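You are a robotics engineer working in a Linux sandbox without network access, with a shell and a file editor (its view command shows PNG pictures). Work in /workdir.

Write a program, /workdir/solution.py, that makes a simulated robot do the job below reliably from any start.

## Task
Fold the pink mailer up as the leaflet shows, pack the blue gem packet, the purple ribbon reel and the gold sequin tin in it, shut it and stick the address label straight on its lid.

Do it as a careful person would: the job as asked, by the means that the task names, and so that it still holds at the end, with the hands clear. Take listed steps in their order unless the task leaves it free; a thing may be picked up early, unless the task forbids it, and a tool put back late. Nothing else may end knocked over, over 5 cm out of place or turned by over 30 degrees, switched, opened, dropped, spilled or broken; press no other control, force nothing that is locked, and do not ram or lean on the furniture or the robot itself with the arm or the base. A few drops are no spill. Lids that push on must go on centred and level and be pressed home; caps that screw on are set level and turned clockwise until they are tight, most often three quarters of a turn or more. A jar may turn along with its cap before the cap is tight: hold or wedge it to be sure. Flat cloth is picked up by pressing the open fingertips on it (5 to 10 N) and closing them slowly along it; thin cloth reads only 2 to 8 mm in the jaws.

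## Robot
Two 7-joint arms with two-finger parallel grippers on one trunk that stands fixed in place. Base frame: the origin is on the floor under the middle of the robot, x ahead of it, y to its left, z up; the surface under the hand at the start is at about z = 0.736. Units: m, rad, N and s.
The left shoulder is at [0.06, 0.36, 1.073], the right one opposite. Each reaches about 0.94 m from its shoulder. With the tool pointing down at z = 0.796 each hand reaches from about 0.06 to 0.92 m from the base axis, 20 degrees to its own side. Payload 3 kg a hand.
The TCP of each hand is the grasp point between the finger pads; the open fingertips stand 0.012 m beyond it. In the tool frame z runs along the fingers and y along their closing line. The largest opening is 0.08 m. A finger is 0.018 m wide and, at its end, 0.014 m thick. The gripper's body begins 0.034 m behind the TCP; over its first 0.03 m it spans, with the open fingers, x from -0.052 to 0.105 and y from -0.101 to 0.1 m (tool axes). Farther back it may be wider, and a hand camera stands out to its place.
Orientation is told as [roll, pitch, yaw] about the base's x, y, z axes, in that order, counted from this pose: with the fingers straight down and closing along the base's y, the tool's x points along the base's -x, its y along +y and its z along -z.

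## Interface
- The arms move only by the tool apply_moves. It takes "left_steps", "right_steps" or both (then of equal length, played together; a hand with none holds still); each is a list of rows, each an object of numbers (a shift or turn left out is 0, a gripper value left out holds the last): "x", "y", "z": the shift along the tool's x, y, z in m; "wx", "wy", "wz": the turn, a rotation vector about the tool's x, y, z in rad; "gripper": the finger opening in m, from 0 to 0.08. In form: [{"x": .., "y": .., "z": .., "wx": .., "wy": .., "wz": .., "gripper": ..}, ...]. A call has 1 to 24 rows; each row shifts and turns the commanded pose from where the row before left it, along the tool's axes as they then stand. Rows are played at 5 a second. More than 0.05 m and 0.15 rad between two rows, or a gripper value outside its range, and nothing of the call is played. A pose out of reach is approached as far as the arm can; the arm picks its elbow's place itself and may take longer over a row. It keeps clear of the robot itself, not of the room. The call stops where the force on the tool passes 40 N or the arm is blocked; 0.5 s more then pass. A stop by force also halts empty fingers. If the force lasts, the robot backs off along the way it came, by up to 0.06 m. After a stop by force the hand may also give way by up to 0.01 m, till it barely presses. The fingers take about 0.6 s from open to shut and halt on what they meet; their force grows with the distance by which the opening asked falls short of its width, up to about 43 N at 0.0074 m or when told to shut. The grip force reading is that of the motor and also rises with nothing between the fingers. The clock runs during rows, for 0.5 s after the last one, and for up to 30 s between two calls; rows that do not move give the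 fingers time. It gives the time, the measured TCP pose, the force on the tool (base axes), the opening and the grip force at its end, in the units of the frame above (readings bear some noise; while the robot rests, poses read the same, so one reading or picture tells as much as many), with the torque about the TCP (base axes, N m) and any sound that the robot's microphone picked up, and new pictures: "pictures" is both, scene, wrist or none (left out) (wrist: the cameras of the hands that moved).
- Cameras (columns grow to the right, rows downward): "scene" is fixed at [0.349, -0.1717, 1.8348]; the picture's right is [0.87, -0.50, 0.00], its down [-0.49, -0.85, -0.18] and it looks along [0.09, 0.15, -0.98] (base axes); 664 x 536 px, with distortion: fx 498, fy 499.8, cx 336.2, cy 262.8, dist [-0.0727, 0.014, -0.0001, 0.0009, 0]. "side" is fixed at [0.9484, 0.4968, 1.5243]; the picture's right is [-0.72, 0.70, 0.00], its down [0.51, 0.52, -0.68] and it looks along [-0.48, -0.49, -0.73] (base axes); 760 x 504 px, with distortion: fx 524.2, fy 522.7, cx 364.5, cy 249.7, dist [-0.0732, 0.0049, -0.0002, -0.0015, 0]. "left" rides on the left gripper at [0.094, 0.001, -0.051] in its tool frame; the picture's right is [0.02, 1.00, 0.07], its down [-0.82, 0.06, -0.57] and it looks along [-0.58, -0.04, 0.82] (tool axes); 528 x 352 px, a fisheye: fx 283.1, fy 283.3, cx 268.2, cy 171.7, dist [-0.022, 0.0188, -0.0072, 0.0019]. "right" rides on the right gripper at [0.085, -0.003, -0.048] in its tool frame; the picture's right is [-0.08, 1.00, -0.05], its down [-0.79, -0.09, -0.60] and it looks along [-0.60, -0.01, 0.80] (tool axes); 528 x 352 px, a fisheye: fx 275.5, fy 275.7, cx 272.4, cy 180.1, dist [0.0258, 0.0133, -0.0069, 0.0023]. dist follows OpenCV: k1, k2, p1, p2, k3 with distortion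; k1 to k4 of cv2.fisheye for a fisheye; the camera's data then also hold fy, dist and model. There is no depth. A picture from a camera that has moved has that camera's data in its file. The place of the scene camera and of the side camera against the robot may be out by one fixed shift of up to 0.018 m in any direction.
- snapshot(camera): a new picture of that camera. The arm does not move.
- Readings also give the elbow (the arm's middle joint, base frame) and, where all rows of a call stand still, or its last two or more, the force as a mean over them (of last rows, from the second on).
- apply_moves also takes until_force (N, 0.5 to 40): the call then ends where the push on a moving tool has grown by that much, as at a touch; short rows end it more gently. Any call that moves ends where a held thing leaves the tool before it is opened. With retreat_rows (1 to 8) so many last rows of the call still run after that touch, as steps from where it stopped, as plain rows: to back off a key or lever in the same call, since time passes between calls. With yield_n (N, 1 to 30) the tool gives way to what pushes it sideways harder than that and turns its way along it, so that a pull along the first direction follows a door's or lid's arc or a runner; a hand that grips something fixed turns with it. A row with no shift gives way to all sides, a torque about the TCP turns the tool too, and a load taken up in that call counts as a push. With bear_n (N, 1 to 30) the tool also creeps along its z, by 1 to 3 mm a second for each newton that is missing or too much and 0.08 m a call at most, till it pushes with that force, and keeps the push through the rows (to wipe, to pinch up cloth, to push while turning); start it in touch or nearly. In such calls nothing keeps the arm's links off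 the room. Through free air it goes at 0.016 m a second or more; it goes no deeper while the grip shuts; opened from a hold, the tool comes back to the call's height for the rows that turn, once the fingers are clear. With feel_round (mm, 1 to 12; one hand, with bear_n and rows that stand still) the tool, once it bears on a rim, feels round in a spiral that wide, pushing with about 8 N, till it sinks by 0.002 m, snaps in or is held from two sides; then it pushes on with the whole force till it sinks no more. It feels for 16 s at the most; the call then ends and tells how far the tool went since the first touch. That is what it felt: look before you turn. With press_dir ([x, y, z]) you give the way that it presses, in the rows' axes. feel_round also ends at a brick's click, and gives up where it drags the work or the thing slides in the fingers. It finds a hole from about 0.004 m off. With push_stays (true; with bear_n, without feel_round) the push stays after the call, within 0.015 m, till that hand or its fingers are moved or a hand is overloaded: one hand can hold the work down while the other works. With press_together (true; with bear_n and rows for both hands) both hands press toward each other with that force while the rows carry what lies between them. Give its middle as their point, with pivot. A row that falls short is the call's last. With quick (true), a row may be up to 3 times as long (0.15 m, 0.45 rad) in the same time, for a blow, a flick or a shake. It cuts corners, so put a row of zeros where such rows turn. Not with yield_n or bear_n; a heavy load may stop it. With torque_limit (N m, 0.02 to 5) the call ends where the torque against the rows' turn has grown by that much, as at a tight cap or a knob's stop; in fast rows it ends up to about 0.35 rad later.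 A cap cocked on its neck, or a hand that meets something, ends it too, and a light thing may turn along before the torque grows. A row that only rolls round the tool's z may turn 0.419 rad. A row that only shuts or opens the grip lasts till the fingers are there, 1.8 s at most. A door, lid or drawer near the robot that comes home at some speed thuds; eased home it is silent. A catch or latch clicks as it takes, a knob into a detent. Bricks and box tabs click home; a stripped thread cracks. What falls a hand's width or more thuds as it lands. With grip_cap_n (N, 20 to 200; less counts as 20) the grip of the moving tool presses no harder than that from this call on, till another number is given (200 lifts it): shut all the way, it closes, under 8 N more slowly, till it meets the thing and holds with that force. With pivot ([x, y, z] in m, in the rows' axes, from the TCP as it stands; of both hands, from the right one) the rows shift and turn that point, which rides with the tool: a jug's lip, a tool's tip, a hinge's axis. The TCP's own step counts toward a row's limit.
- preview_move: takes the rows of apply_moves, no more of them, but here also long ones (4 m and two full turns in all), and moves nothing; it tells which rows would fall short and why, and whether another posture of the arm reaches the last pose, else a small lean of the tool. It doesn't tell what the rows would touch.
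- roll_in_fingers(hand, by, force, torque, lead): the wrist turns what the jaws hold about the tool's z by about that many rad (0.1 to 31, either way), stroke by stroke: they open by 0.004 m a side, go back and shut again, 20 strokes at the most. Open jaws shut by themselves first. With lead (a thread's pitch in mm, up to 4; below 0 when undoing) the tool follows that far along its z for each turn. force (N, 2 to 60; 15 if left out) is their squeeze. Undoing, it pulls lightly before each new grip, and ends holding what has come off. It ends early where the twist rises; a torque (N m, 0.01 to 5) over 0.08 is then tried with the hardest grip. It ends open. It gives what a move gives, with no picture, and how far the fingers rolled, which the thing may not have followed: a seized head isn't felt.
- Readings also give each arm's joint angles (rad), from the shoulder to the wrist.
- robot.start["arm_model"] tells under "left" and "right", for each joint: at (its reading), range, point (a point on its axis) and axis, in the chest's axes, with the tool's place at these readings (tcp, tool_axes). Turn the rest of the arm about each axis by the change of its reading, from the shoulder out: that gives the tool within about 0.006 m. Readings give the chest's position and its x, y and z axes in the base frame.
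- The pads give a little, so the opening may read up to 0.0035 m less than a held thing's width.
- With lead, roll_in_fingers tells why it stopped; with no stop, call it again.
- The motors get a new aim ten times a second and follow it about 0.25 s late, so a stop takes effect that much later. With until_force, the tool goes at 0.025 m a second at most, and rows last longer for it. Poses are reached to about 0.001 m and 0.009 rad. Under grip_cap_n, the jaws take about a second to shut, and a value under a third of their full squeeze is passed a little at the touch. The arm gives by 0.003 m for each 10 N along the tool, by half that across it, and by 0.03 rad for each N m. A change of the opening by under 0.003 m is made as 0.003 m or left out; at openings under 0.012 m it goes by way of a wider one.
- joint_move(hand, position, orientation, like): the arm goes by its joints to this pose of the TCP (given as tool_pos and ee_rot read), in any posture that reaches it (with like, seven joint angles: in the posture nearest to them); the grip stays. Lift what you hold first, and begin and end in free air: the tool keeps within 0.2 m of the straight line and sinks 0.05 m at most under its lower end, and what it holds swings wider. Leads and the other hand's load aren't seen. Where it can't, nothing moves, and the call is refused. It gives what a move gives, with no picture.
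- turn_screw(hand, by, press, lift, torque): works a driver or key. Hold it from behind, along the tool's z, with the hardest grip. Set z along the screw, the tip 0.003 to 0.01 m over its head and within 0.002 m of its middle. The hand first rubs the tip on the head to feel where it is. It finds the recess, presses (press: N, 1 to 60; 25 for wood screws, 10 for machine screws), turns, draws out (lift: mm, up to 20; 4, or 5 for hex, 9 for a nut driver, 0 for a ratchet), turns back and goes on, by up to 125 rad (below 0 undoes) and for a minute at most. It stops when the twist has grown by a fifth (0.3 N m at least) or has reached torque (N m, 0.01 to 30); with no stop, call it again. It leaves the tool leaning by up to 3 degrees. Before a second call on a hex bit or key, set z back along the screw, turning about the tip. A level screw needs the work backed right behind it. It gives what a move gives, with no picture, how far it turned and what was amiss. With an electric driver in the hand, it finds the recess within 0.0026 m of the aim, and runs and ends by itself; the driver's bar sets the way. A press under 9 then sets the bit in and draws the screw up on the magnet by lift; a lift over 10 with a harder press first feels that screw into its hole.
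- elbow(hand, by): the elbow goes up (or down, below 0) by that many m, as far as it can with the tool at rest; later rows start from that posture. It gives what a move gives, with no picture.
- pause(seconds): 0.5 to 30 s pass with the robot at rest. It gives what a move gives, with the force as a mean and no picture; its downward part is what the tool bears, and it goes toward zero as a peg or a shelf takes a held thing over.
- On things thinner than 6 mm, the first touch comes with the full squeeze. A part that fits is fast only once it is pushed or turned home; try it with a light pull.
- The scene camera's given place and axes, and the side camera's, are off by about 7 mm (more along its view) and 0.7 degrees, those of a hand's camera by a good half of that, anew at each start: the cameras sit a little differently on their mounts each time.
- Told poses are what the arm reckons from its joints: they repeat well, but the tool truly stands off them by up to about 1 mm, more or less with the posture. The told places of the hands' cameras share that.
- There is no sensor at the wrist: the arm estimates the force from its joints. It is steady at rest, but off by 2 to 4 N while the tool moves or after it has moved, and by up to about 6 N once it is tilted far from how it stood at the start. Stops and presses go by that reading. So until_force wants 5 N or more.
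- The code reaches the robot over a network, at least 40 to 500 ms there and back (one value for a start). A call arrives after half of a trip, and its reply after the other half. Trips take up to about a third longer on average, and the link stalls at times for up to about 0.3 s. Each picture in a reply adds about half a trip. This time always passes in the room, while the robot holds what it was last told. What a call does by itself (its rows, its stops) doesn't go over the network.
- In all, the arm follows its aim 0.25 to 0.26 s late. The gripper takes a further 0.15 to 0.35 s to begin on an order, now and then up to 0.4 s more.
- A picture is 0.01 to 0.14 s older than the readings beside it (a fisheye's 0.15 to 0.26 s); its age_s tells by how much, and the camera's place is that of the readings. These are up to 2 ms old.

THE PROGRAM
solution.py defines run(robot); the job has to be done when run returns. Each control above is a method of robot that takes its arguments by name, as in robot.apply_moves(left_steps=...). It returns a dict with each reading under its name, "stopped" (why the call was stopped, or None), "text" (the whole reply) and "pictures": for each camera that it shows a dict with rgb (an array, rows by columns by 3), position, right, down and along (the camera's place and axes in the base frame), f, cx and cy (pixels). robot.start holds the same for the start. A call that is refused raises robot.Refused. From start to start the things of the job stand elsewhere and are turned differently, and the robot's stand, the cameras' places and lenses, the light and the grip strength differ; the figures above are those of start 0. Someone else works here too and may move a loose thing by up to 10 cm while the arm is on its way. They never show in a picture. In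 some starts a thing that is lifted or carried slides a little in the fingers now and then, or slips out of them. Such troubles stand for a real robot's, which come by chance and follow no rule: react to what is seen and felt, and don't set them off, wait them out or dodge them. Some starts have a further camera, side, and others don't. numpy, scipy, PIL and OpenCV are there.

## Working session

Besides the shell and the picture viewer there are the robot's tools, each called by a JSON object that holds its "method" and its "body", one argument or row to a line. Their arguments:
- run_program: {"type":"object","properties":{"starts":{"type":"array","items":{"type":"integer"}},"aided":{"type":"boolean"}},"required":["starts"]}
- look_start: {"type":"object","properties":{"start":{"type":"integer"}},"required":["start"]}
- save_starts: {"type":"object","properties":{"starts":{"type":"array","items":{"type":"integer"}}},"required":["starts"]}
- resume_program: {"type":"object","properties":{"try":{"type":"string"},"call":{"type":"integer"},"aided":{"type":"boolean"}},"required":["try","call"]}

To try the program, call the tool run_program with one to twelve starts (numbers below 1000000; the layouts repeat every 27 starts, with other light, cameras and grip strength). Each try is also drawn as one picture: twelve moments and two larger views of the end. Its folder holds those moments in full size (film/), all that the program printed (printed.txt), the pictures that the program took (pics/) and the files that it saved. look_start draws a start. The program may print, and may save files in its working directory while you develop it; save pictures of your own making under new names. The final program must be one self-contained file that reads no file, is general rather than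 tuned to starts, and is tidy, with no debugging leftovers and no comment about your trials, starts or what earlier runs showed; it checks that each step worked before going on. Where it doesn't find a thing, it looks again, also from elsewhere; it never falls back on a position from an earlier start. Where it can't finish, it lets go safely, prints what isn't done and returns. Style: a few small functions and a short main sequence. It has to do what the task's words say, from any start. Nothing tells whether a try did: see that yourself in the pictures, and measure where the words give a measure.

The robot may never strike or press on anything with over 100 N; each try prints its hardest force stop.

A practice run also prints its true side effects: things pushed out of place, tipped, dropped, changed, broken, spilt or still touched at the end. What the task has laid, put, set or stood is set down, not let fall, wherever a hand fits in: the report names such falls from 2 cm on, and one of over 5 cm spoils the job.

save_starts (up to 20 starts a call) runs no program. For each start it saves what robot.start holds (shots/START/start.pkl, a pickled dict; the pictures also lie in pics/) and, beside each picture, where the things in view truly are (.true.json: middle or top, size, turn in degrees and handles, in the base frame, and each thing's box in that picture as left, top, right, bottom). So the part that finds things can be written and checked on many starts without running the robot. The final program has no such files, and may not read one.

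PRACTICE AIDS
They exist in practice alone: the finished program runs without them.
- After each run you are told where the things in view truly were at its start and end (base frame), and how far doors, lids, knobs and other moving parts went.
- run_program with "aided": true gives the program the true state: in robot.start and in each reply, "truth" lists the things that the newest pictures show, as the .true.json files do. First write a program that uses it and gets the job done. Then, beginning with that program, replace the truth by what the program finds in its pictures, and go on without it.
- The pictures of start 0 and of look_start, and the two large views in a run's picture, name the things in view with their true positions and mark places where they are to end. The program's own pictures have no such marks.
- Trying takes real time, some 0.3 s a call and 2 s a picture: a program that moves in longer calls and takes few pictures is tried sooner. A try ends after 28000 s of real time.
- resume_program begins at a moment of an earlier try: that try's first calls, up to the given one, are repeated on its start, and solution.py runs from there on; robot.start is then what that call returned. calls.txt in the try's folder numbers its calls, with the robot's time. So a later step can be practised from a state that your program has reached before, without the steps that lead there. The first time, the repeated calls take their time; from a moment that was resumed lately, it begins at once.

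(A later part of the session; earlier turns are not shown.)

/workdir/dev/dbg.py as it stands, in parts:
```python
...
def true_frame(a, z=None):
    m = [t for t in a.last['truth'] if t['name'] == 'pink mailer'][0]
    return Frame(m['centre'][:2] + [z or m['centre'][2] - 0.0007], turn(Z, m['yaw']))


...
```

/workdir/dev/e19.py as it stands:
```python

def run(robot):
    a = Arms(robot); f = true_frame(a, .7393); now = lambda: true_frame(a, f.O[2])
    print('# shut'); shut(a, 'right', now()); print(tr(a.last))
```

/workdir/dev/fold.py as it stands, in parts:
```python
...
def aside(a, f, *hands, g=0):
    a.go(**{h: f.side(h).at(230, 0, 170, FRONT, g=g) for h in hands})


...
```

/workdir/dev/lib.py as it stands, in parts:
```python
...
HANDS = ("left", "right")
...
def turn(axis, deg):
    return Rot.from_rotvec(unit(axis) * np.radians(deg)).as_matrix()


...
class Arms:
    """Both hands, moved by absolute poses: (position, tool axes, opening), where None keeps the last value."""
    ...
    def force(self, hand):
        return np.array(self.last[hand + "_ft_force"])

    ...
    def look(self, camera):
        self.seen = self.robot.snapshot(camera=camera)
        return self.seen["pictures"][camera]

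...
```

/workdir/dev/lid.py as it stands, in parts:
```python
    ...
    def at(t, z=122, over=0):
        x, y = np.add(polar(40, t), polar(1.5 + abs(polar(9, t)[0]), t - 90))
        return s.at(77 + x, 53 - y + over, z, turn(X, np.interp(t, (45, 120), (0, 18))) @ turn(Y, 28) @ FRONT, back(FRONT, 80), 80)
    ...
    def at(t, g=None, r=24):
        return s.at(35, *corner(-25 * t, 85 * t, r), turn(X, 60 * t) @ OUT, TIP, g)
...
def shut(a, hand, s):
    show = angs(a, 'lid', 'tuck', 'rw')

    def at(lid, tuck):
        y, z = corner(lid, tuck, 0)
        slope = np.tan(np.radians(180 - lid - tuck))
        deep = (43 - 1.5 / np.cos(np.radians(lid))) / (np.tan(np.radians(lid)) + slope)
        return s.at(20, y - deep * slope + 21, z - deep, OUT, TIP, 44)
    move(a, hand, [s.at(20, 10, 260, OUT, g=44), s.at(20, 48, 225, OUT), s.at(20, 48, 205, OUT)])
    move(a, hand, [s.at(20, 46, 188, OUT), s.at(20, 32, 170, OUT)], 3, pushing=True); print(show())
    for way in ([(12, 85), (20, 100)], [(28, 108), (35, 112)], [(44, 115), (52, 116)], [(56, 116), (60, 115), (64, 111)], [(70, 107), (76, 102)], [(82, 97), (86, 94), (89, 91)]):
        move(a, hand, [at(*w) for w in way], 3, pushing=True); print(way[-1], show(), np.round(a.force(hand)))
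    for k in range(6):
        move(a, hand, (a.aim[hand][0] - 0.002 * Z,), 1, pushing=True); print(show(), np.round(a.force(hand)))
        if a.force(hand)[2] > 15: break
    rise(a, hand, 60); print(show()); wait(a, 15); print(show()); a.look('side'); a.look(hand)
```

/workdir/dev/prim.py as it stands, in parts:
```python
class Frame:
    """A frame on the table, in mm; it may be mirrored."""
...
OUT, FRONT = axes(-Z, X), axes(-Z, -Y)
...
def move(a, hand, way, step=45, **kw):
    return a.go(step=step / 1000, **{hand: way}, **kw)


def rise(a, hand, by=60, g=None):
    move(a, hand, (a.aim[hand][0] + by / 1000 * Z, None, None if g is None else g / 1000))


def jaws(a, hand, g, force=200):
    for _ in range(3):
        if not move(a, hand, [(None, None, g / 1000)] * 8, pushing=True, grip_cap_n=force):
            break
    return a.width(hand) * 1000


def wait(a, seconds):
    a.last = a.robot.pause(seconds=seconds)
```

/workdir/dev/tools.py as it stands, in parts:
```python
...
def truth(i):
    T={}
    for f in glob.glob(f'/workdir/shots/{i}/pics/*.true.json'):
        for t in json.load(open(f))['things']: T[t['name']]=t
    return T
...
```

```bash
cd /workdir; ls runs | tail -5; ls runs/058_start15 runs/058_start15/film runs/058_start15/pics; cat runs/058_start15/printed.txt; cat dev/mock.py dev/lg.py dev/box.py dev/tools.py
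```

```text
054_start15
055_start15
056_start15
057_start15
058_start15
runs/058_start15:
calls.txt
film
film.png
log.txt
printed.txt
solution.py

runs/058_start15/film:
00_709s.png
01_709s.png
02_755s.png
03_755s.png
04_755s.png
05_801s.png
06_801s.png
07_844s.png
08_844s.png
09_844s.png
10_853s.png
11_853s.png
# shut
-2/85/91
  ! t=852 stopped in row 16 (right hand): the force on the tool passed its limit at 44 N (the readings are from after th
"""usage: mock.py start [x y yaw]: dry run of solution.py; prints per call clearance problems."""
import sys,importlib.util,copy
sys.path.insert(0,'/workdir/dev')
from tools import *
from arm import *
class Mock:
    class Refused(Exception): pass
    def __init__(s,i,pose=None,verbose=False):
        s.start=start(i); T=truth(i); s.v=verbose
        if pose: T['pink mailer']['centre'][:2]=pose[:2]; T['pink mailer']['yaw']=pose[2]
        for j in range(27):
            for k,t in truth(j).items():
                if 'now' in t: T.setdefault(k,t)
        s.truth=s.start['truth']=sorted(T.values(),key=lambda t:t['name']!='pink mailer'); s.z=T['pink mailer']['foot_top_z'][0]
        s.Q={h:np.array(s.start[h+'_joint angles']) for h in HANDS}; s.G={h:.08 for h in HANDS}; s.t=0; s.n=0
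        s.P={h:(np.array(s.start[h+'_tool_pos']),Rot.from_euler('xyz',s.start[h+'_ee_rot']).as_matrix()@DOWN) for h in HANDS}
        s.tag='';s.rec={}
    def reply(s,stopped=None):
        r=dict(stopped=stopped,text='time: ',time=s.t,truth=s.truth,pictures=s.start['pictures']); s.n+=1
        for h in HANDS:
            r.update({h+'_tool_pos':s.P[h][0].tolist(),h+'_ee_rot':Rot.from_matrix(s.P[h][1]@DOWN.T).as_euler('xyz').tolist(),h+'_ft_force':[0,0,0],h+'_gripper_width':max(s.G[h],.002),h+'_joint angles':s.Q[h].tolist(),h+'_gripper_force':0})
        return r
    def note(s,err):
        d,pair,zmin,ymin,xmax=gap(s.Q,s.G); o=s.rec.setdefault(s.tag,[(9,),(9,),9,9,0,(0,)])
        s.rec[s.tag]=[min(o[0],(d,pair,s.n+1)),min(o[1],margin(s.Q)+(s.n+1,)),min(o[2],zmin-s.z),min(o[3],ymin),max(o[4],xmax-s.truth[0]['centre'][0]),max(o[5],(round(float(err),3),s.n+1))]
    def apply_moves(s,**kw):
        sim=simulate(s.Q,s.G,kw,dict(s.P))
        for k,(Q,G,err,P) in enumerate(sim):
            big=max(abs(Q[h]-s.Q[h]).max() for h in HANDS)>.03
            s.Q,s.G,s.P=Q,G,P; s.t+=.2
            if big or k==len(sim)-1: s.note(err)
            if 'until_force' in kw and abs((sim[-1][3][[h for h in HANDS if kw.get(h+'_steps')][0]][0]-sim[0][3][[h for h in HANDS if kw.get(h+'_steps')][0]][0])[2])<.002:
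                if k==3: s.note(err); return s.reply('touch')
            elif 'until_force' in kw:
                h=[h for h in HANDS if kw.get(h+'_steps')][0]
                if (fingerpts(G[h])[:,:3]@P[h][1].T+P[h][0])[:,2].min()<s.z+.001: s.note(err); return s.reply('touch')
        return s.reply()
    def joint_move(s,hand,position,orientation,like=None):
        s.P[hand]=np.array(position),Rot.from_euler('xyz',orientation).as_matrix()@DOWN
        s.Q[hand],e=ik(hand,like,*s.P[hand],it=60,like=np.array(like)); s.note(e); return s.reply()
    def pause(s,seconds): s.t+=seconds; return s.reply()
    def snapshot(s,camera): return s.reply()
    def report(s):
        for k,(d,m,z,y,x,e) in s.rec.items():
            print('%-12s gap %4.0f %s@%d joint %s low %3.0f ymin %.2f leaflet %.2f%s'%(k,d[0]*1000,d[1],d[2],m,z*1000,y,x,' SHORT %s'%(e,) if e[0]>.002 else ''))
if __name__=='__main__':
    sp=importlib.util.spec_from_file_location('sol','/workdir/solution.py'); m=importlib.util.module_from_spec(sp); sp.loader.exec_module(m)
    r=Mock(int(sys.argv[1]),[float(v) for v in sys.argv[2:5]])
    m.print=lambda *a,**k: setattr(r,'tag',a[0][2:14]) if a and str(a[0]).startswith('# ') else None
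    try: m.run(r)
    finally: r.report()
"""lg.py run a b : calls a..b of a run in the mailer frame"""
import sys,glob; sys.path.insert(0,'/workdir/dev')
from arm import *
from lib import *
exec(open('/workdir/dev/dbg.py').read())
L=load(glob.glob('/workdir/runs/%s*/log.txt'%sys.argv[1])[0]); m=None
for i,(n,kw,r) in enumerate(L):
    m=([t for t in r.get('truth') or [] if t['name']=='pink mailer']+[m])[0]
    if i==0: z=m['foot_top_z'][0]+.0003
    if not int(sys.argv[2])<=i<=int(sys.argv[3]) or 'left_tool_pos' not in r: continue
    M=turn(Z,m['yaw']); O=np.array(m['centre'][:2]+[z]); s=''
    for h in HANDS:
        if h+'_steps' in kw or len(sys.argv)>4:
            R=Rot.from_euler('xyz',r[h+'_ee_rot']).as_matrix()@DOWN
            s+=' %s(%.0f %.0f %.1f)F(%.0f %.0f %.0f)g%.0f'%(h[0],*(M.T@(r[h+'_tool_pos']+R[:,2]*.012-O)*1000),*(M.T@r[h+'_ft_force']),r[h+'_gripper_width']*1000)
    g=gap({h:np.array(r[h+'_joint angles']) for h in HANDS},{h:r[h+'_gripper_width'] for h in HANDS})
    print(i,'%.0fs'%r['time'],s,'gap%.0f'%(g[0]*1000) if g[0]<.03 else '',tr(r).split('M')[0],'M%.0f,%.0f,%.0f'%(O[0]*1000,O[1]*1000,m['yaw']),note(r)[:50])
"""Point cloud of the mailer (mm, mailer frame) at given hinge angles, and distances to the hand."""
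import numpy as np, cv2
from scipy.spatial.transform import Rotation as Rot
def rc(x0,x1,y0,y1): return [(x0,y0),(x1,y0),(x1,y1),(x0,y1)]
EAR=[(85,54.5),(132,54.5),(132,97),(108,110),(85,111)]
WING=[(77,116),(90,118),(103,125),(118,140),(129,163),(130,186),(77,205)]
PAN={'base':(None,None,None,rc(-88.2,88.2,-51.5,51.5)),'F':('base',(0,-51.5),(-1,0),rc(-85,85,-112,-51.5)),'B':('base',(0,51.5),(1,0),rc(-85,85,51.5,112.7)),
 'lid':('B',(0,112.7),(1,0),rc(-77,77,112.7,212.2)),'tuck':('lid',(0,212.2),(1,0),rc(-74,74,212.2,266))}
for s,l,L in((1,'r','R'),(-1,'l','L')):
    m=lambda P,t=1:[(s*x,t*y) for x,y in P]
    PAN.update({l+'fe':('F',(85*s,0),(0,-s),m(EAR,-1)),l+'be':('B',(85*s,0),(0,-s),m(EAR)),l+'w':('lid',(77*s,0),(0,-s),m(WING)),
     L+'o':('base',(88.2*s,0),(0,-s),m(rc(88.2,149.2,-51.5,51.5))),L+'t':(L+'o',(149.2*s,0),(0,-s),m(rc(149.2,156,-48,48))),L+'i':(L+'t',(156*s,0),(0,-s),m([(156,-48),(216,-46),(216,46),(156,48)]))})
def fill(P,s=6):
    P=np.array(P,np.float32); out=[a+(b-a)*t for a,b in zip(P,np.roll(P,-1,0)) for t in np.arange(0,1,s/np.linalg.norm(b-a))]
    out+=[(x,y) for x in np.arange(P[:,0].min(),P[:,0].max(),2*s) for y in np.arange(P[:,1].min(),P[:,1].max(),2*s) if cv2.pointPolygonTest(P,(float(x),float(y)),False)>0]
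    return np.c_[np.array(out),np.full(len(out),1.5)]
PTS={k:fill(v[3]) for k,v in PAN.items()}
def place(k,P,A):
    while PAN[k][0]:
        par,o,ax,_=PAN[k]; o=np.r_[o,1.5]; P=(P-o)@Rot.from_rotvec(np.r_[ax,0]*np.radians(A.get(k,0))).as_matrix().T+o; k=par
    return P
def boxcloud(A,zmin=5):
    C=[(k,place(k,P,A)) for k,P in PTS.items()]; C=[(k,P[P[:,2]>zmin]) for k,P in C]
    return np.vstack([P for k,P in C]+[[[0,0,-500]]]),[k for k,P in C for _ in P]+['-']
BODY=[((-30,30),(-101,101),(-100,-34)),((-52,-30),(-20,20),(-86,-46)),((30,115),(-25,25),(-85,-50)),((-45,45),(-45,45),(-250,-100))]
def handdist(C,p,R,g=None):
    """distance (mm) of cloud to the hand body (and fingers if g given); p,R in the cloud's frame"""
    Q=(C-p)@R; B=BODY+([((-9,9),(g/2,g/2+14),(-34,12)),((-9,9),(-g/2-14,-g/2),(-34,12))] if g is not None else [])
    D=[]
    for b in B:
        b=np.array(b); q=np.maximum(b[:,0]-Q,Q-b[:,1]); D.append(np.linalg.norm(np.maximum(q,0),axis=1)+np.minimum(q.max(1),0))
    D=np.array(D); i,j=np.unravel_index(D.argmin(),D.shape); return D[i,j]-1.5,i,j
import sys,pickle,json,glob,os
sys.path.insert(0,'/workdir/dev')
from lib import *
def start(i): return pickle.load(open(f'/workdir/shots/{i}/start.pkl','rb'))
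def truth(i):
    T={}
    for f in glob.glob(f'/workdir/shots/{i}/pics/*.true.json'):
        for t in json.load(open(f))['things']: T[t['name']]=t
    return T
def loadcam(png):
    c=json.load(open(png[:-4]+'.json'))
    for k in ('position','right','down','along','dist'): c[k]=np.array(c[k])
    c['rgb']=cv2.imread(png)[:,:,::-1].copy()
    return c
def topdown(cam,z,x0=0.1,x1=1.1,y0=-0.75,y1=0.65,res=0.002):
    xs=np.arange(x1,x0,-res); ys=np.arange(y1,y0,-res)
    P=np.stack([*np.meshgrid(xs,ys,indexing='ij'),np.full((len(xs),len(ys)),z)],-1)
    uv=project(cam,P).astype(np.float32)
    return cv2.remap(cam['rgb'],uv[...,0],uv[...,1],cv2.INTER_LINEAR)[:,:,::-1].copy()
def rect(cam,o,ex,ey,xr,yr,res,grid=0.01):
    xs=np.arange(xr[0],xr[1],res); ys=np.arange(yr[1],yr[0],-res)
    P=np.array(o)+xs[None,:,None]*np.array(ex)+ys[:,None,None]*np.array(ey)
    uv=project(cam,P).astype(np.float32)
    im=cv2.remap(cam['rgb'],uv[...,0],uv[...,1],cv2.INTER_CUBIC)[:,:,::-1].copy()
    if grid:
        ov=im.copy()
        for x in np.arange(np.ceil(xr[0]/grid),xr[1]/grid)*grid:
            c=int(round((x-xr[0])/res)); cv2.line(ov,(c,0),(c,9999),(255,255,0),1); 
        for y in np.arange(np.ceil(yr[0]/grid),yr[1]/grid)*grid:
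            r=int(round((yr[1]-y)/res)); cv2.line(ov,(0,r),(9999,r),(255,255,0),1)
        im=cv2.addWeighted(im,.8,ov,.2,0)
        for x in np.arange(np.ceil(xr[0]/grid/2),xr[1]/grid/2)*grid*2: cv2.putText(im,'%d'%round(x*1000),(int((x-xr[0])/res)-10,12),0,0.35,(0,255,255),1)
        for y in np.arange(np.ceil(yr[0]/grid/2),yr[1]/grid/2)*grid*2: cv2.putText(im,'%d'%round(y*1000),(0,int((yr[1]-y)/res)+4),0,0.35,(0,255,255),1)
    return imls: cannot access 'runs/058_start15/pics': No such file or directory
```

View /workdir/start0/pics/000_side.png

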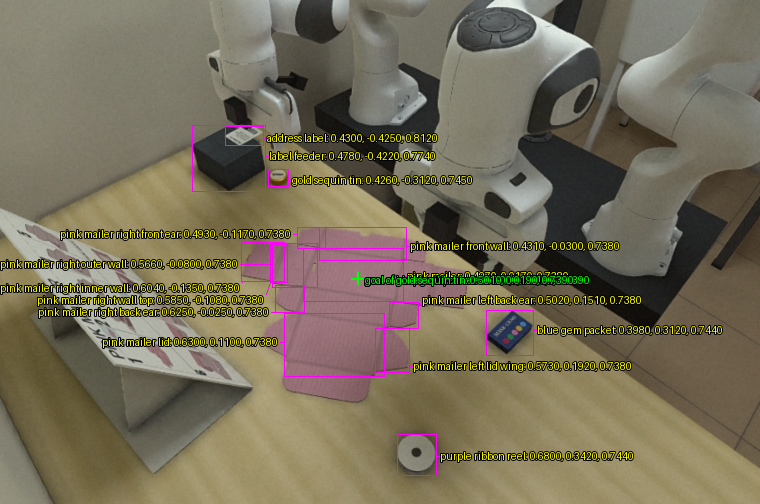

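View /workdir/runs/058_start15/film/11_853s.png

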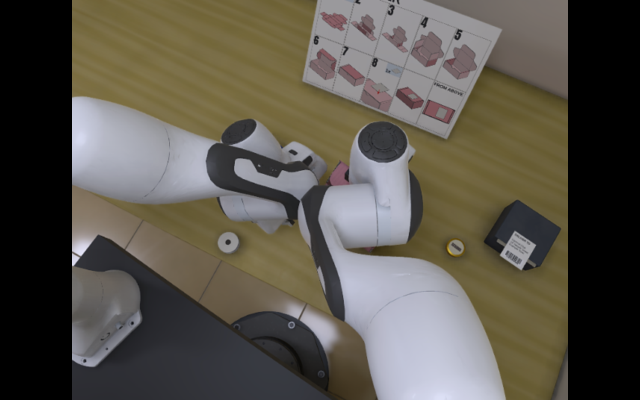

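```bash
cd /workdir; python3 dev/lg.py 058 0 20; python3 dev/lg.py 057 36 80; cat runs/057_start15/printed.txt
```

```text
0 841s   F=90 lfe=90 lbe=90 Lo=90 Lt=91 Li=88 lid=-4 lw=91 rw=91 tuck=47  M546,-13,-96 
1 844s  r(20 48 205.3)F(-0 -1 0)g44  F=90 lfe=90 lbe=90 Lo=90 Lt=91 Li=88 lid=-4 lw=91 rw=91 tuck=47  M546,-13,-96 
2 848s  r(20 32 170.9)F(-1 -2 2)g44  F=90 lfe=90 lbe=90 Lo=90 Lt=91 Li=88 lid=-2 lw=91 rw=91 tuck=85  M546,-13,-96 
3 852s  r(19 11 161.1)F(-1 -3 5)g44  F=90 lfe=90 lbe=90 Lo=90 Lt=91 Li=88 lid=10 lw=91 rw=91 tuck=84  M547,-14,-96 stopped in row 16 (right hand): the force on the t
36 839s  r(35 33 177.2)F(-1 -3 -3)g56  F=90 lfe=90 Lo=90 Lt=91 Li=88 Rt=93 lid=-4 lw=91 rw=91 tuck=47  M546,-13,-96 
37 841s  r(35 -17 219.9)F(-3 -1 -2)g56  F=90 B=91 lfe=90 Lo=90 Lt=91 Li=88 lid=-4 lw=91 rw=91 tuck=47  M546,-13,-96 
38 843s  r(34 73 199.9)F(-1 -1 0)g56  F=90 B=91 lfe=90 Lo=90 Lt=91 Li=88 lid=-4 lw=91 rw=91 tuck=47  M546,-13,-96 
40 848s  r(35 32 162.0)F(-2 -2 4)g56  F=90 lfe=90 Lo=90 Lt=91 Li=88 Rt=93 lid=9 lw=91 rw=91 tuck=80  M546,-13,-96 
41 852s  r(34 18 139.6)F(-3 -2 2)g56  F=90 lfe=90 Lo=90 Lt=91 Li=88 Rt=93 lid=19 lw=91 rw=91 tuck=104  M546,-13,-96 
42 856s  r(33 1 105.3)F(2 -1 13)g57  lfe=90 Lo=90 Lt=91 Li=88 Rt=93 Ri=86 lid=26 lw=91 rw=91 tuck=118  M544,-14,-98 
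43 859s  r(33 -11 79.1)F(-5 2 6)g57  F=90 lfe=90 rfe=89 Lt=91 Rt=93 Ri=86 lid=56 lw=91 rw=91 tuck=119  M544,-14,-98 
45 861s  r(34 -21 76.3)F(-2 2 2)g77  F=90 lfe=90 rfe=89 Lt=91 Rt=93 Ri=86 lid=59 lw=91 rw=91 tuck=94  M541,-15,-99 
46 862s  r(33 -25 78.2)F(1 -0 3)g76  F=90 lfe=90 rfe=90 Lt=91 Rt=93 Ri=86 lid=70 lw=91 rw=91 tuck=67  M541,-15,-99 
47 864s  r(33 -26 73.2)F(1 -3 5)g76  F=90 lfe=90 rfe=89 Lt=91 Rt=93 Ri=86 lid=78 lw=91 rw=91 tuck=67  M541,-15,-99 
48 865s  r(33 -26 70.4)F(-1 -3 4)g76  F=90 lfe=90 rfe=89 Lt=91 Ro=90 Rt=93 Ri=86 lid=82 rw=91 tuck=67  M541,-15,-99 
49 866s  r(33 -27 69.4)F(1 -1 4)g76  F=90 lfe=90 rfe=90 Lt=91 Ro=90 Rt=93 Ri=86 lid=83 rw=91 tuck=64  M541,-15,-99 
50 867s  r(33 -27 69.1)F(0 -3 7)g76  F=90 lfe=90 rfe=90 Lt=91 Ro=90 Rt=93 Ri=86 lid=84 rw=91 tuck=60  M541,-15,-99 
51 868s  r(33 -27 68.6)F(1 -3 10)g75  F=90 lfe=90 rfe=90 Lt=91 Ro=90 Rt=93 Ri=86 lid=85 rw=91 tuck=57  M541,-15,-99 
52 883s   F=91 lfe=90 rfe=90 Lt=91 Ro=90 Rt=93 Ri=86 lid=85 rw=91 tuck=57  M541,-15,-99 
53 884s  r(34 -27 123.4)F(-0 -1 -0)g76  F=91 lfe=90 Lo=90 Lt=91 Li=88 Rt=93 lid=52 lw=91 rw=91 tuck=57  M541,-15,-99 
54 890s   F=91 lfe=90 Lo=90 Lt=91 Li=88 Rt=93 lid=52 lw=91 rw=91 tuck=57  M541,-15,-99 
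# brace R
F=90 B=89 lfe=89 rbe=90 Lt=92 Ro=90 Rt=93 Ri=86 rw=-1 M[0.541, -0.013, 0.74] -96.0 t0
# wing L
66/? 151/-1 154/-3 156/-5 > 91/?
F=90 rfe=90 rbe=90 Lt=92 Ro=90 Rt=93 Ri=86 lw=91 rw=-1 M[0.543, -0.012, 0.74] -96.0 t0
# brace L
F=90 B=89 lfe=90 lbe=90 Lo=90 Lt=92 Li=88 lid=-1 lw=91 rw=-1 M[0.543, -0.012, 0.74] -97.0 t0
# wing R
64/? 149/? 152/? 153/-6 > 91/?
F=90 lfe=90 lbe=90 Lo=90 Lt=92 Li=88 Rt=93 lw=91 rw=91 M[0.546, -0.013, 0.74] -96.0 t0
# tuck
2.8
-16/81 [-4.2 -0.8  5.6]
-2/51 [-1.8  4.3 -1.8]
-4/47
F=90 B=91 lfe=90 Lo=90 Lt=91 Li=88 lid=-4 lw=91 rw=91 tuck=47 M[0.546, -0.013, 0.74] -96.0 t0
# shut
(10, 78) 9/80/91 [-2.  2.  4.]
(22, 100) 19/104/91 [-2.  3.  2.]
(50, 112) 26/118/91 [-1. -2. 13.]
(68, 105) 56/119/91 [3. 5. 6.]
59/94/91 [3. 2. 2.]
78 70/67/91 [-0. -0.  3.]
84 78/67/91 [-3. -1.  5.]
88 82/67/91 [-3.  2.  4.]
90 83/64/91 [-2. -1.  4.]
92 84/60/91 [-3.  0.  7.]
94 85/57/91 [-3. -1. 10.]
52/57/91
52/57/91
F=91 lfe=90 Lo=90 Lt=91 Li=88 Rt=93 lid=52 lw=91 rw=91 tuck=57 M[0.541, -0.015, 0.74] -99.0 t0
```

```bash
cd /workdir; python3 - <<'E'
s=open('dev/lid.py').read()
i=s.index('    move(a, hand, [s.at(20, 10, 260, OUT, g=44)')
s=s[:i]+'''    move(a, hand, [s.at(20, 10, 260, OUT, g=28), s.at(20, 52, 225, OUT), s.at(20, 52, 205, OUT)])
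    move(a, hand, s.at(20, 52, 168, OUT), 3, pushing=True); print(show(), np.round(a.force(hand)))
    move(a, hand, [s.at(20, 66 - g / 2, 168, OUT, g=g) for g in (32, 36, 40, 44, 44)], pushing=True); print(show(), np.round(a.force(hand)))
    move(a, hand, [s.at(20, 44, 156, OUT), at(0, 110)], 3, pushing=True); print(show(), np.round(a.force(hand))); a.look(hand)
    for way in ([(10, 112), (20, 113)], [(28, 114), (35, 114)], [(44, 115), (52, 115)], [(56, 115), (60, 115), (64, 111)], [(70, 107), (76, 102)], [(82, 97), (86, 94), (88, 92)]):
        move(a, hand, [at(*w) for w in way], 3, pushing=True); print(way[-1], show(), np.round(a.force(hand)))
    for k in range(6):
        move(a, hand, (a.aim[hand][0] - 0.002 * Z,), 1, pushing=True); print(show(), np.round(a.force(hand)))
        if a.force(hand)[2] > 15: break
    rise(a, hand, 60); print(show()); wait(a, 15); print(show()); a.look('side'); a.look(hand)
'''
open('dev/lid.py','w').write(s)
E
dev/mk prim.py fold.py lid.py dbg.py e19.py
```

```text
(no output)
```

{"method": "resume_program", "body": {
  "try": "057_start15",
  "call": 307,
  "aided": true
}}

```text
start 15: the program ran to its end; ended at 891 s after 21 calls; force stops 0; side effects: kit box left side is still touched; kit box left roll is still touched; picture: runs/059_start15/film.png
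truly, at the start (base frame, m): pink mailer middle [0.526, -0.018, 0.74], turned -92.0 degrees; blue gem packet middle [0.582, 0.26, 0.748], turned -102.0 degrees; pink mailer inside top [0.53, -0.018, 0.742], turned -92.0 degrees; purple ribbon reel middle [0.324, 0.202, 0.747], turned 98.0 degrees; gold sequin tin middle [0.605, -0.264, 0.746], turned -97.0 degrees; address label middle [0.654, -0.375, 0.814], turned -94.0 degrees; label feeder middle [0.702, -0.379, 0.776], turned -94.0 degrees; pink mailer left inner wall middle [0.532, 0.168, 0.74], turned to -0.0 degrees (shut 90.0, open 0.0); pink mailer left wall top middle [0.531, 0.135, 0.74], turned to -0.0 degrees (shut 90.0, open 0.0); pink mailer left outer wall middle [0.53, 0.101, 0.74], turned to -0.0 degrees (shut 90.0, open 0.0); pink mailer right inner wall middle [0.521, -0.204, 0.74], turned to -0.0 degrees (shut 90.0, open 0.0); pink mailer left back ear middle [0.61, 0.087, 0.74], turned to 0.0 degrees (shut 90.0, open 0.0); pink mailer left front ear middle [0.449, 0.092, 0.74], turned to -0.0 degrees (shut 90.0, open 0.0); pink mailer right wall top middle [0.522, -0.171, 0.74], turned to -0.0 degrees (shut 90.0, open 0.0); pink mailer right back ear middle [0.604, -0.128, 0.74], turned to 0.0 degrees (shut 90.0, open 0.0); pink mailer right outer wall middle [0.523, -0.137, 0.74], turned to -0.0 degrees (shut 90.0, open 0.0)
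truly, at the end (base frame, m): blue gem packet middle [0.582, 0.267, 0.748], turned -101.0 degrees; purple ribbon reel middle [0.324, 0.202, 0.747], turned 98.0 degrees; gold sequin tin middle [0.605, -0.264, 0.746], turned -97.0 degrees; address label middle [0.654, -0.375, 0.814], turned -94.0 degrees; pink mailer lid middle [0.547, -0.014, 0.8], turned to 91.3 degrees (shut 90.0, open 0.0); pink mailer left wall top middle [0.556, 0.07, 0.801], turned to 91.4 degrees (shut 90.0, open 0.0); pink mailer left outer wall middle [0.556, 0.074, 0.771], turned to 89.9 degrees (shut 90.0, open 0.0); pink mailer left inner wall middle [0.555, 0.067, 0.772], turned to 87.9 degrees (shut 90.0, open 0.0); pink mailer left lid wing middle [0.556, 0.062, 0.778], turned to 91.0 degrees (shut 90.0, open 0.0); pink mailer right wall top middle [0.536, -0.099, 0.801], turned to 92.8 degrees (shut 90.0, open 0.0); pink mailer tuck flap middle [0.498, -0.008, 0.771], turned to 88.2 degrees (shut 90.0, open 0.0); pink mailer front wall middle [0.495, -0.008, 0.771], turned to 89.8 degrees (shut 90.0, open 0.0); pink mailer right lid wing middle [0.539, -0.09, 0.778], turned to 90.6 degrees (shut 90.0, open 0.0); pink mailer right inner wall middle [0.536, -0.095, 0.771], turned to 86.6 degrees (shut 90.0, open 0.0); pink mailer right outer wall middle [0.535, -0.102, 0.771], turned to 89.6 degrees (shut 90.0, open 0.0); pink mailer back wall middle [0.597, -0.02, 0.771], turned to 90.5 degrees (shut 90.0, open 0.0)
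truly, parts that move: pink mailer left inner wall turns from 90 (shut) to 0 (open) degrees: -0 at the start, -0 to 87.9 on the way, 87.9 at the end; pink mailer left wall top turns from 90 (shut) to 0 (open) degrees: -0 at the start, -0 to 91.4 on the way, 91.4 at the end; pink mailer left outer wall turns from 90 (shut) to 0 (open) degrees: -0 at the start, -0 to 90.1 on the way, 89.9 at the end; pink mailer right inner wall turns from 90 (shut) to 0 (open) degrees: -0 at the start, -0 to 86.6 on the way, 86.6 at the end; pink mailer left back ear turns from 90 (shut) to 0 (open) degrees: 0 at the start, 0 to 89.7 on the way, 89.7 at the end; pink mailer left front ear turns from 90 (shut) to 0 (open) degrees: -0 at the start, -0 to 89.9 on the way, 89.9 at the end; pink mailer right wall top turns from 90 (shut) to 0 (open) degrees: -0 at the start, -0 to 92.8 on the way, 92.8 at the end; pink mailer right back ear turns from 90 (shut) to 0 (open) degrees: 0 at the start, 0 to 0 on the way, 0 at the end
# shut
-5/86/91 [-2.  3.  4.]
2/80/91 [0. 0. 4.]
10/107/91 [-1. -0.  4.]
(20, 113) 16/115/91 [ 1. -0.  2.]
(35, 114) 31/115/91 [-2. -2.  6.]
(52, 115) 47/115/91 [-2.  2.  7.]
(64, 111) 59/111/91 [-2.  1.  6.]
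(76, 102) 71/105/91 [-2.  3.  6.]
(88, 92) 82/97/91 [0. 1. 9.]
84/95/91 [0. 1. 8.]
  ! t=869 stopped in row 2 (right hand): the held thing left the tool; the commanded pose is now the measured one
91/88/91 [-2.  1.  0.]
91/88/91 [-3. -1.  3.]
91/88/91 [-4. -2.  8.]
92/88/91 [-6. -3. 12.]
92/88/91 [-7. -4. 17.]
92/88/91
91/88/91
F=90 Lo=90 Lt=91 Li=88 Ro=90 Rt=93 Ri=87 lid=91 lw=91 rw=91 tuck=88 M[0.546, -0.014, 0.74] -97.0 t0
```

```bash
cd /workdir; python3 - <<'E'
import json
for i,l in enumerate(open('runs/059_start15/log.txt')):
    n,kw,r=json.loads(l); print(i,n,r.get('heard'),r.get('stopped'))
E
ls runs/059_start15/pics; tail -3 runs/059_start15/calls.txt; cat dev/mont.py
```

```text
0 start None None
1 apply_moves None None
2 apply_moves None None
3 apply_moves None None
4 apply_moves None None
5 snapshot None None
6 apply_moves None None
7 apply_moves None None
8 apply_moves None None
9 apply_moves None None
10 apply_moves None None
11 apply_moves None None
12 apply_moves None None
13 apply_moves None stopped in row 2 (right hand): the held thing left the tool; the commanded pose is now the measured one
14 apply_moves None None
15 apply_moves None None
16 apply_moves None None
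17 apply_moves None None
18 apply_moves None None
19 pause None None
20 snapshot None None
21 snapshot None None
370_right.json
370_right.png
386_side.json
386_side.png
387_right.json
387_right.png
326 890.1 s pause
327 890.3 s snapshot
328 890.7 s snapshot
import pickle,cv2,numpy as np,sys,json
ims=[]
for i in range(27):
    s=pickle.load(open(f'shots/{i}/start.pkl','rb'))
    im=s['pictures']['scene']['rgb'][:,:,::-1].copy()
    print(i,im.shape,list(s['pictures']),s['left_tool_pos'],s['right_tool_pos'],s['pictures']['scene']['position'],s['chest position'])
    im=cv2.resize(im,(664,536))
    cv2.putText(im,str(i),(10,30),0,1,(0,255,255),2)
    ims.append(im)
for k in range(3):
    cv2.imwrite(f'v/m{k}.png',np.vstack([np.hstack(ims[k*9+r*3:k*9+r*3+3]) for r in range(3)]))
for i in range(27):
    T={}
    for c in ['scene','side','left','right']:
        try:
            for t in json.load(open(f'shots/{i}/pics/000_{c}.true.json'))['things']: T[t['name']]=t
        except Exception as e: pass
    print(i)
    for n,t in T.items():
        if 'size' in t: print('   ',n,t.get('centre',t.get('top')),t['size'],t['yaw'],t.get('tilt'))
```

```bash
cd /workdir; python3 - <<'E'
import cv2,numpy as np
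a=cv2.imread('runs/059_start15/pics/386_side.png');b=cv2.imread('runs/059_start15/pics/387_right.png');c=cv2.imread('runs/059_start15/pics/370_right.png')
print(a.shape,b.shape)
r=np.vstack([c,b]); a=cv2.resize(a,(a.shape[1]*r.shape[0]//a.shape[0],r.shape[0]))
cv2.imwrite('v/a.png',np.hstack([a,r]))
E
```

```text
(504, 760, 3) (352, 528, 3)
```

View /workdir/v/a.png

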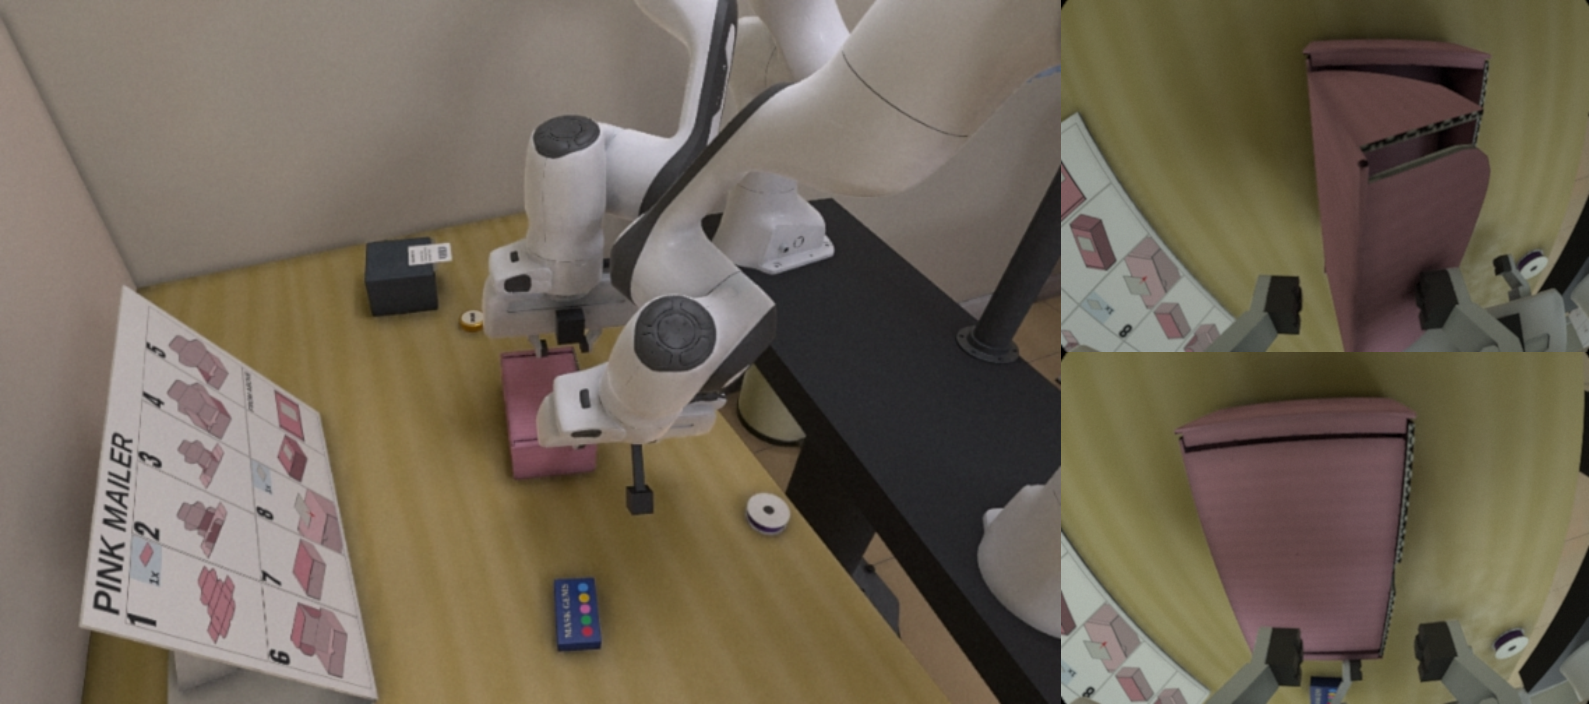

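```bash
cd /workdir; python3 - <<'E'
import sys; sys.path.insert(0,'dev')
from tools import *
T=truth(15)
for k in T:
    if 'label' in k or 'inside' in k or k=='pink mailer' or 'gem' in k: print(T[k])
for i in range(27):
    T=truth(i); l=T.get('address label'); f=T.get('label feeder'); m=T['pink mailer']
    print(i,l and (l['centre'],l['size'],l['yaw'],l.get('tilt')),f and (f['size'],), m['centre'],m['yaw'])
a=cv2.imread('runs/059_start15/pics/386_side.png')[160:235,250:340]
cv2.imwrite('v/a.png',cv2.resize(a,None,fx=7,fy=7,interpolation=cv2.INTER_CUBIC))
E
```

```text
{'name': 'pink mailer', 'centre': [0.526, -0.018, 0.74], 'size': [0.176, 0.103, 0.003], 'yaw': -92.0, 'tilt': 0, 'foot_top_z': [0.739, 0.742], 'box': [21, 6, 149, 115]}
{'name': 'blue gem packet', 'centre': [0.582, 0.26, 0.748], 'size': [0.073, 0.045, 0.017], 'yaw': -102.0, 'tilt': 0, 'foot_top_z': [0.739, 0.756], 'box': [243, 83, 311, 135]}
{'name': 'pink mailer inside', 'top': [0.53, -0.018, 0.742], 'size': [0.132, 0.076], 'yaw': -92.0}
{'name': 'address label', 'centre': [0.654, -0.375, 0.814], 'size': [0.056, 0.07, 0.0], 'yaw': -94.0, 'tilt': 0, 'foot_top_z': [0.814, 0.815], 'box': [-43, 137, -24, 169]}
{'name': 'label feeder', 'centre': [0.702, -0.379, 0.776], 'size': [0.12, 0.118, 0.075], 'yaw': -94.0, 'tilt': 0, 'foot_top_z': [0.739, 0.814], 'box': [-42, 125, 17, 198]}
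0 ([0.43, -0.425, 0.812], [0.056, 0.07, 0.0], -87.0, 0) ([0.12, 0.118, 0.075],) [0.497, 0.017, 0.738] -55.0
1 ([0.573, -0.403, 0.819], [0.056, 0.07, 0.0], -93.0, 0) ([0.12, 0.118, 0.075],) [0.533, 0.042, 0.745] -125.0
2 ([0.528, -0.514, 0.819], [0.056, 0.07, 0.0], -91.0, 0) ([0.12, 0.118, 0.075],) [0.506, -0.231, 0.746] 161.0
3 ([0.513, -0.322, 0.813], [0.056, 0.07, 0.0], -109.0, 0) ([0.12, 0.118, 0.075],) [0.464, 0.05, 0.739] -123.0
4 ([0.581, -0.362, 0.815], [0.056, 0.07, 0.0], -58.0, 0) ([0.12, 0.118, 0.075],) [0.491, -0.016, 0.741] -90.0
5 ([0.558, -0.419, 0.824], [0.056, 0.07, 0.0], -54.0, 0) ([0.12, 0.118, 0.075],) [0.513, -0.018, 0.75] -72.0
6 ([0.543, -0.385, 0.818], [0.056, 0.07, 0.0], -99.0, 0) ([0.12, 0.118, 0.075],) [0.555, 0.057, 0.744] -159.0
7 ([0.62, -0.349, 0.814], [0.056, 0.07, 0.0], -124.0, 0) ([0.12, 0.118, 0.075],) [0.545, -0.05, 0.74] -103.0
8 ([0.516, -0.506, 0.806], [0.056, 0.07, 0.0], -68.0, 0) None [0.582, -0.005, 0.732] -111.0
9 ([0.614, -0.337, 0.809], [0.056, 0.07, 0.0], -84.0, 0) ([0.12, 0.118, 0.075],) [0.648, -0.022, 0.735] -32.0
10 ([0.578, -0.371, 0.81], [0.056, 0.07, 0.0], -83.0, 0) ([0.12, 0.118, 0.075],) [0.619, -0.013, 0.736] 63.0
11 ([0.5, -0.435, 0.817], [0.056, 0.07, 0.0], -95.0, 0) ([0.12, 0.118, 0.075],) [0.454, -0.038, 0.743] -133.0
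12 ([0.676, -0.336, 0.811], [0.056, 0.07, 0.0], -96.0, 0) ([0.12, 0.118, 0.075],) [0.578, 0.033, 0.737] -48.0
13 ([0.628, -0.412, 0.822], [0.056, 0.07, 0.0], -116.0, 0) None [0.514, -0.091, 0.748] -87.0
14 ([0.645, -0.508, 0.818], [0.056, 0.07, 0.0], -74.0, 0) ([0.12, 0.118, 0.075],) [0.541, -0.205, 0.744] -70.0
15 ([0.654, -0.375, 0.814], [0.056, 0.07, 0.0], -94.0, 0) ([0.12, 0.118, 0.075],) [0.526, -0.018, 0.74] -92.0
16 ([0.474, -0.476, 0.823], [0.056, 0.07, 0.0], -104.0, 0) ([0.12, 0.118, 0.075],) [0.356, -0.098, 0.749] -98.0
17 ([0.612, -0.407, 0.817], [0.056, 0.07, 0.0], -60.0, 0) ([0.12, 0.118, 0.075],) [0.515, 0.029, 0.743] -88.0
18 ([0.634, -0.308, 0.814], [0.056, 0.07, 0.0], -69.0, 0) ([0.12, 0.118, 0.075],) [0.391, -0.017, 0.74] -94.0
19 ([0.497, -0.369, 0.808], [0.056, 0.07, 0.0], -126.0, 0) ([0.12, 0.118, 0.075],) [0.461, -0.071, 0.734] -57.0
20 ([0.584, -0.308, 0.814], [0.056, 0.07, 0.0], -120.0, 0) ([0.12, 0.118, 0.075],) [0.438, -0.034, 0.741] -84.0
21 ([0.686, -0.238, 0.824], [0.056, 0.07, 0.0], -74.0, 0) ([0.12, 0.118, 0.075],) [0.549, 0.064, 0.75] 106.0
22 ([0.59, -0.413, 0.824], [0.056, 0.07, 0.0], -70.0, 0) ([0.12, 0.118, 0.075],) [0.549, -0.122, 0.75] 93.0
23 ([0.724, -0.194, 0.823], [0.056, 0.07, 0.0], -112.0, 0) ([0.12, 0.118, 0.075],) [0.573, 0.062, 0.749] -37.0
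24 ([0.518, -0.456, 0.822], [0.056, 0.07, 0.0], -111.0, 0) ([0.12, 0.118, 0.075],) [0.497, -0.116, 0.749] -131.0
25 ([0.631, -0.501, 0.816], [0.056, 0.07, 0.0], -116.0, 0) ([0.12, 0.118, 0.075],) [0.627, -0.223, 0.743] -25.0
26 ([0.577, -0.4, 0.82], [0.056, 0.07, 0.0], -112.0, 0) ([0.12, 0.118, 0.075],) [0.509, -0.113, 0.746] -70.0
```

View /workdir/v/a.png

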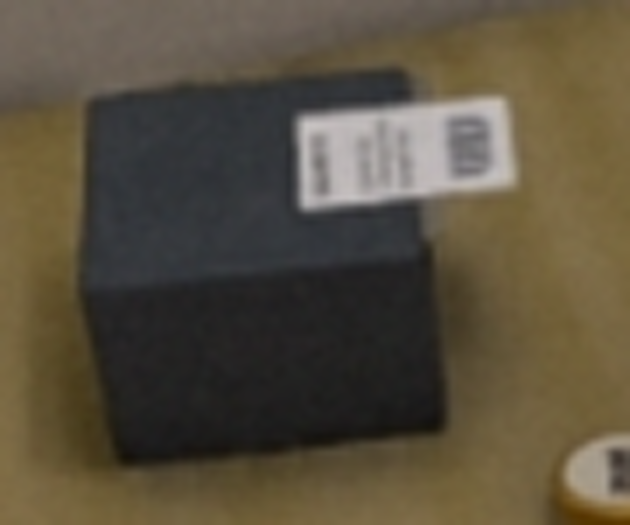

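```bash
cd /workdir; cat > dev/e20.py <<'E'

def lab(a, f):
    t = [t for t in a.last['truth'] if t['name'] == 'address label']
    return t and (np.round(f.M.T @ (t[0]['centre'] - f.O) * 1000).tolist(), t[0]['yaw'], t[0]['tilt'], t[0]['size'])


def run(robot):
    a = Arms(robot); f = true_frame(a, .7393); now = lambda: true_frame(a, f.O[2])
    rise(a, 'left', 60); aside(a, f, *HANDS); a.look('scene'); wait(a, .5)
    t = [t for t in a.last['truth'] if t['name'] == 'address label'][0]
    l = Frame(t['centre'], turn(Z, t['yaw'])); R = turn(X, 55) @ OUT
    print('# take')
    move(a, 'right', [l.at(0, -60, 110, R, g=40), l.at(0, -50, 25, R)]); a.look('right')
    move(a, 'right', l.at(0, -17, 1, R), 5); a.look('right')
    print(jaws(a, 'right', 0, 30), a.last['right_gripper_force']); a.look('right'); wait(a, .5); print(lab(a, l))
    for y, z in ((-17, 10), (-12, 25), (-8, 40), (-8, 55), (-20, 80)):
        move(a, 'right', l.at(0, y, z, R), 3); print(lab(a, l), np.round(a.force('right'))); a.look('right')
    a.look('side')
E
dev/mk prim.py fold.py lid.py dbg.py e20.py; python3 dev/mock.py 15
```

```text
             gap  258 (8, 8)@2 joint (0.55, 'r4', 2) low 216 ymin -0.49 leaflet 0.00
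take         gap  259 (8, 8)@5 joint (0.0, 'r5', 5) low  19 ymin -0.57 leaflet 0.09 SHORT (0.037, 5)
```

{"method": "resume_program", "body": {
  "try": "059_start15",
  "call": 328,
  "aided": true
}}

```text
start 15: the program ran to its end; ended at 925 s after 22 calls; force stops 0; side effects: none; picture: runs/060_start15/film.png
truly, at the start (base frame, m): pink mailer middle [0.526, -0.018, 0.74], turned -92.0 degrees; blue gem packet middle [0.582, 0.26, 0.748], turned -102.0 degrees; pink mailer inside top [0.53, -0.018, 0.742], turned -92.0 degrees; purple ribbon reel middle [0.324, 0.202, 0.747], turned 98.0 degrees; gold sequin tin middle [0.605, -0.264, 0.746], turned -97.0 degrees; address label middle [0.654, -0.375, 0.814], turned -94.0 degrees; label feeder middle [0.702, -0.379, 0.776], turned -94.0 degrees; pink mailer left inner wall middle [0.532, 0.168, 0.74], turned to -0.0 degrees (shut 90.0, open 0.0); pink mailer left wall top middle [0.531, 0.135, 0.74], turned to -0.0 degrees (shut 90.0, open 0.0); pink mailer left outer wall middle [0.53, 0.101, 0.74], turned to -0.0 degrees (shut 90.0, open 0.0); pink mailer right inner wall middle [0.521, -0.204, 0.74], turned to -0.0 degrees (shut 90.0, open 0.0); pink mailer left back ear middle [0.61, 0.087, 0.74], turned to 0.0 degrees (shut 90.0, open 0.0); pink mailer left front ear middle [0.449, 0.092, 0.74], turned to -0.0 degrees (shut 90.0, open 0.0); pink mailer right wall top middle [0.522, -0.171, 0.74], turned to -0.0 degrees (shut 90.0, open 0.0); pink mailer right back ear middle [0.604, -0.128, 0.74], turned to 0.0 degrees (shut 90.0, open 0.0); pink mailer right outer wall middle [0.523, -0.137, 0.74], turned to -0.0 degrees (shut 90.0, open 0.0)
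truly, at the end (base frame, m): pink mailer middle [0.545, -0.014, 0.74], turned -96.0 degrees; blue gem packet middle [0.582, 0.267, 0.748], turned -101.0 degrees; purple ribbon reel middle [0.324, 0.202, 0.747], turned 98.0 degrees; gold sequin tin middle [0.605, -0.264, 0.746], turned -97.0 degrees; address label middle [0.654, -0.375, 0.814], turned -94.0 degrees; label feeder middle [0.702, -0.379, 0.776], turned -94.0 degrees; pink mailer left wall top middle [0.555, 0.071, 0.801], turned to 91.4 degrees (shut 90.0, open 0.0); pink mailer left outer wall middle [0.555, 0.074, 0.771], turned to 89.5 degrees (shut 90.0, open 0.0); pink mailer left lid wing middle [0.555, 0.062, 0.778], turned to 91.0 degrees (shut 90.0, open 0.0); pink mailer left inner wall middle [0.554, 0.067, 0.772], turned to 88.0 degrees (shut 90.0, open 0.0); pink mailer lid middle [0.546, -0.014, 0.8], turned to 91.3 degrees (shut 90.0, open 0.0); pink mailer back wall middle [0.596, -0.019, 0.771], turned to 90.5 degrees (shut 90.0, open 0.0); pink mailer tuck flap middle [0.497, -0.008, 0.771], turned to 88.2 degrees (shut 90.0, open 0.0); pink mailer front wall middle [0.494, -0.008, 0.771], turned to 89.8 degrees (shut 90.0, open 0.0); pink mailer right wall top middle [0.536, -0.098, 0.801], turned to 92.8 degrees (shut 90.0, open 0.0); pink mailer right outer wall middle [0.535, -0.102, 0.771], turned to 89.6 degrees (shut 90.0, open 0.0)
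truly, parts that move: pink mailer left inner wall turns from 90 (shut) to 0 (open) degrees: -0 at the start, -0 to 88 on the way, 88 at the end; pink mailer left wall top turns from 90 (shut) to 0 (open) degrees: -0 at the start, -0 to 91.4 on the way, 91.4 at the end; pink mailer left outer wall turns from 90 (shut) to 0 (open) degrees: -0 at the start, -0 to 90.1 on the way, 89.5 at the end; pink mailer right inner wall turns from 90 (shut) to 0 (open) degrees: -0 at the start, -0 to 86.6 on the way, 86.6 at the end; pink mailer left back ear turns from 90 (shut) to 0 (open) degrees: 0 at the start, 0 to 89.7 on the way, 89.7 at the end; pink mailer left front ear turns from 90 (shut) to 0 (open) degrees: -0 at the start, -0 to 89.9 on the way, 89.9 at the end; pink mailer right wall top turns from 90 (shut) to 0 (open) degrees: -0 at the start, -0 to 92.8 on the way, 92.8 at the end; pink mailer right back ear turns from 90 (shut) to 0 (open) degrees: 0 at the start, 0 to 0 on the way, 0 at the end
# take
  ! t=902 the right forearm leant on something, up to 66 N | stopped in row 16 (right hand): the arm was blocked (forear
  ! t=905 the right forearm leant on something, up to 76 N | hardest press of base, trunk or arm so far: 71 N | stopped 
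  ! t=909 hardest press of base, trunk or arm so far: 71 N
0.0 0.1
([0.0, 0.0, 0.0], -94.0, 0, [0.056, 0.07, 0.0])
  ! t=914 the right forearm leant on something, up to 80 N | hardest press of base, trunk or arm so far: 77 N | stopped 
([0.0, 0.0, 0.0], -94.0, 0, [0.056, 0.07, 0.0]) [-2.  3. -1.]
  ! t=916 hardest press of base, trunk or arm so far: 77 N
([0.0, 0.0, 0.0], -94.0, 0, [0.056, 0.07, 0.0]) [-4.  4. -1.]
  ! t=919 hardest press of base, trunk or arm so far: 77 N
([0.0, 0.0, 0.0], -94.0, 0, [0.056, 0.07, 0.0]) [-2.  2. -2.]
  ! t=921 hardest press of base, trunk or arm so far: 77 N
([0.0, 0.0, 0.0], -94.0, 0, [0.056, 0.07, 0.0]) [-2.  2. -2.]
  ! t=924 hardest press of base, trunk or arm so far: 77 N
([0.0, 0.0, 0.0], -94.0, 0, [0.056, 0.07, 0.0]) [-3.  1. -0.]
```

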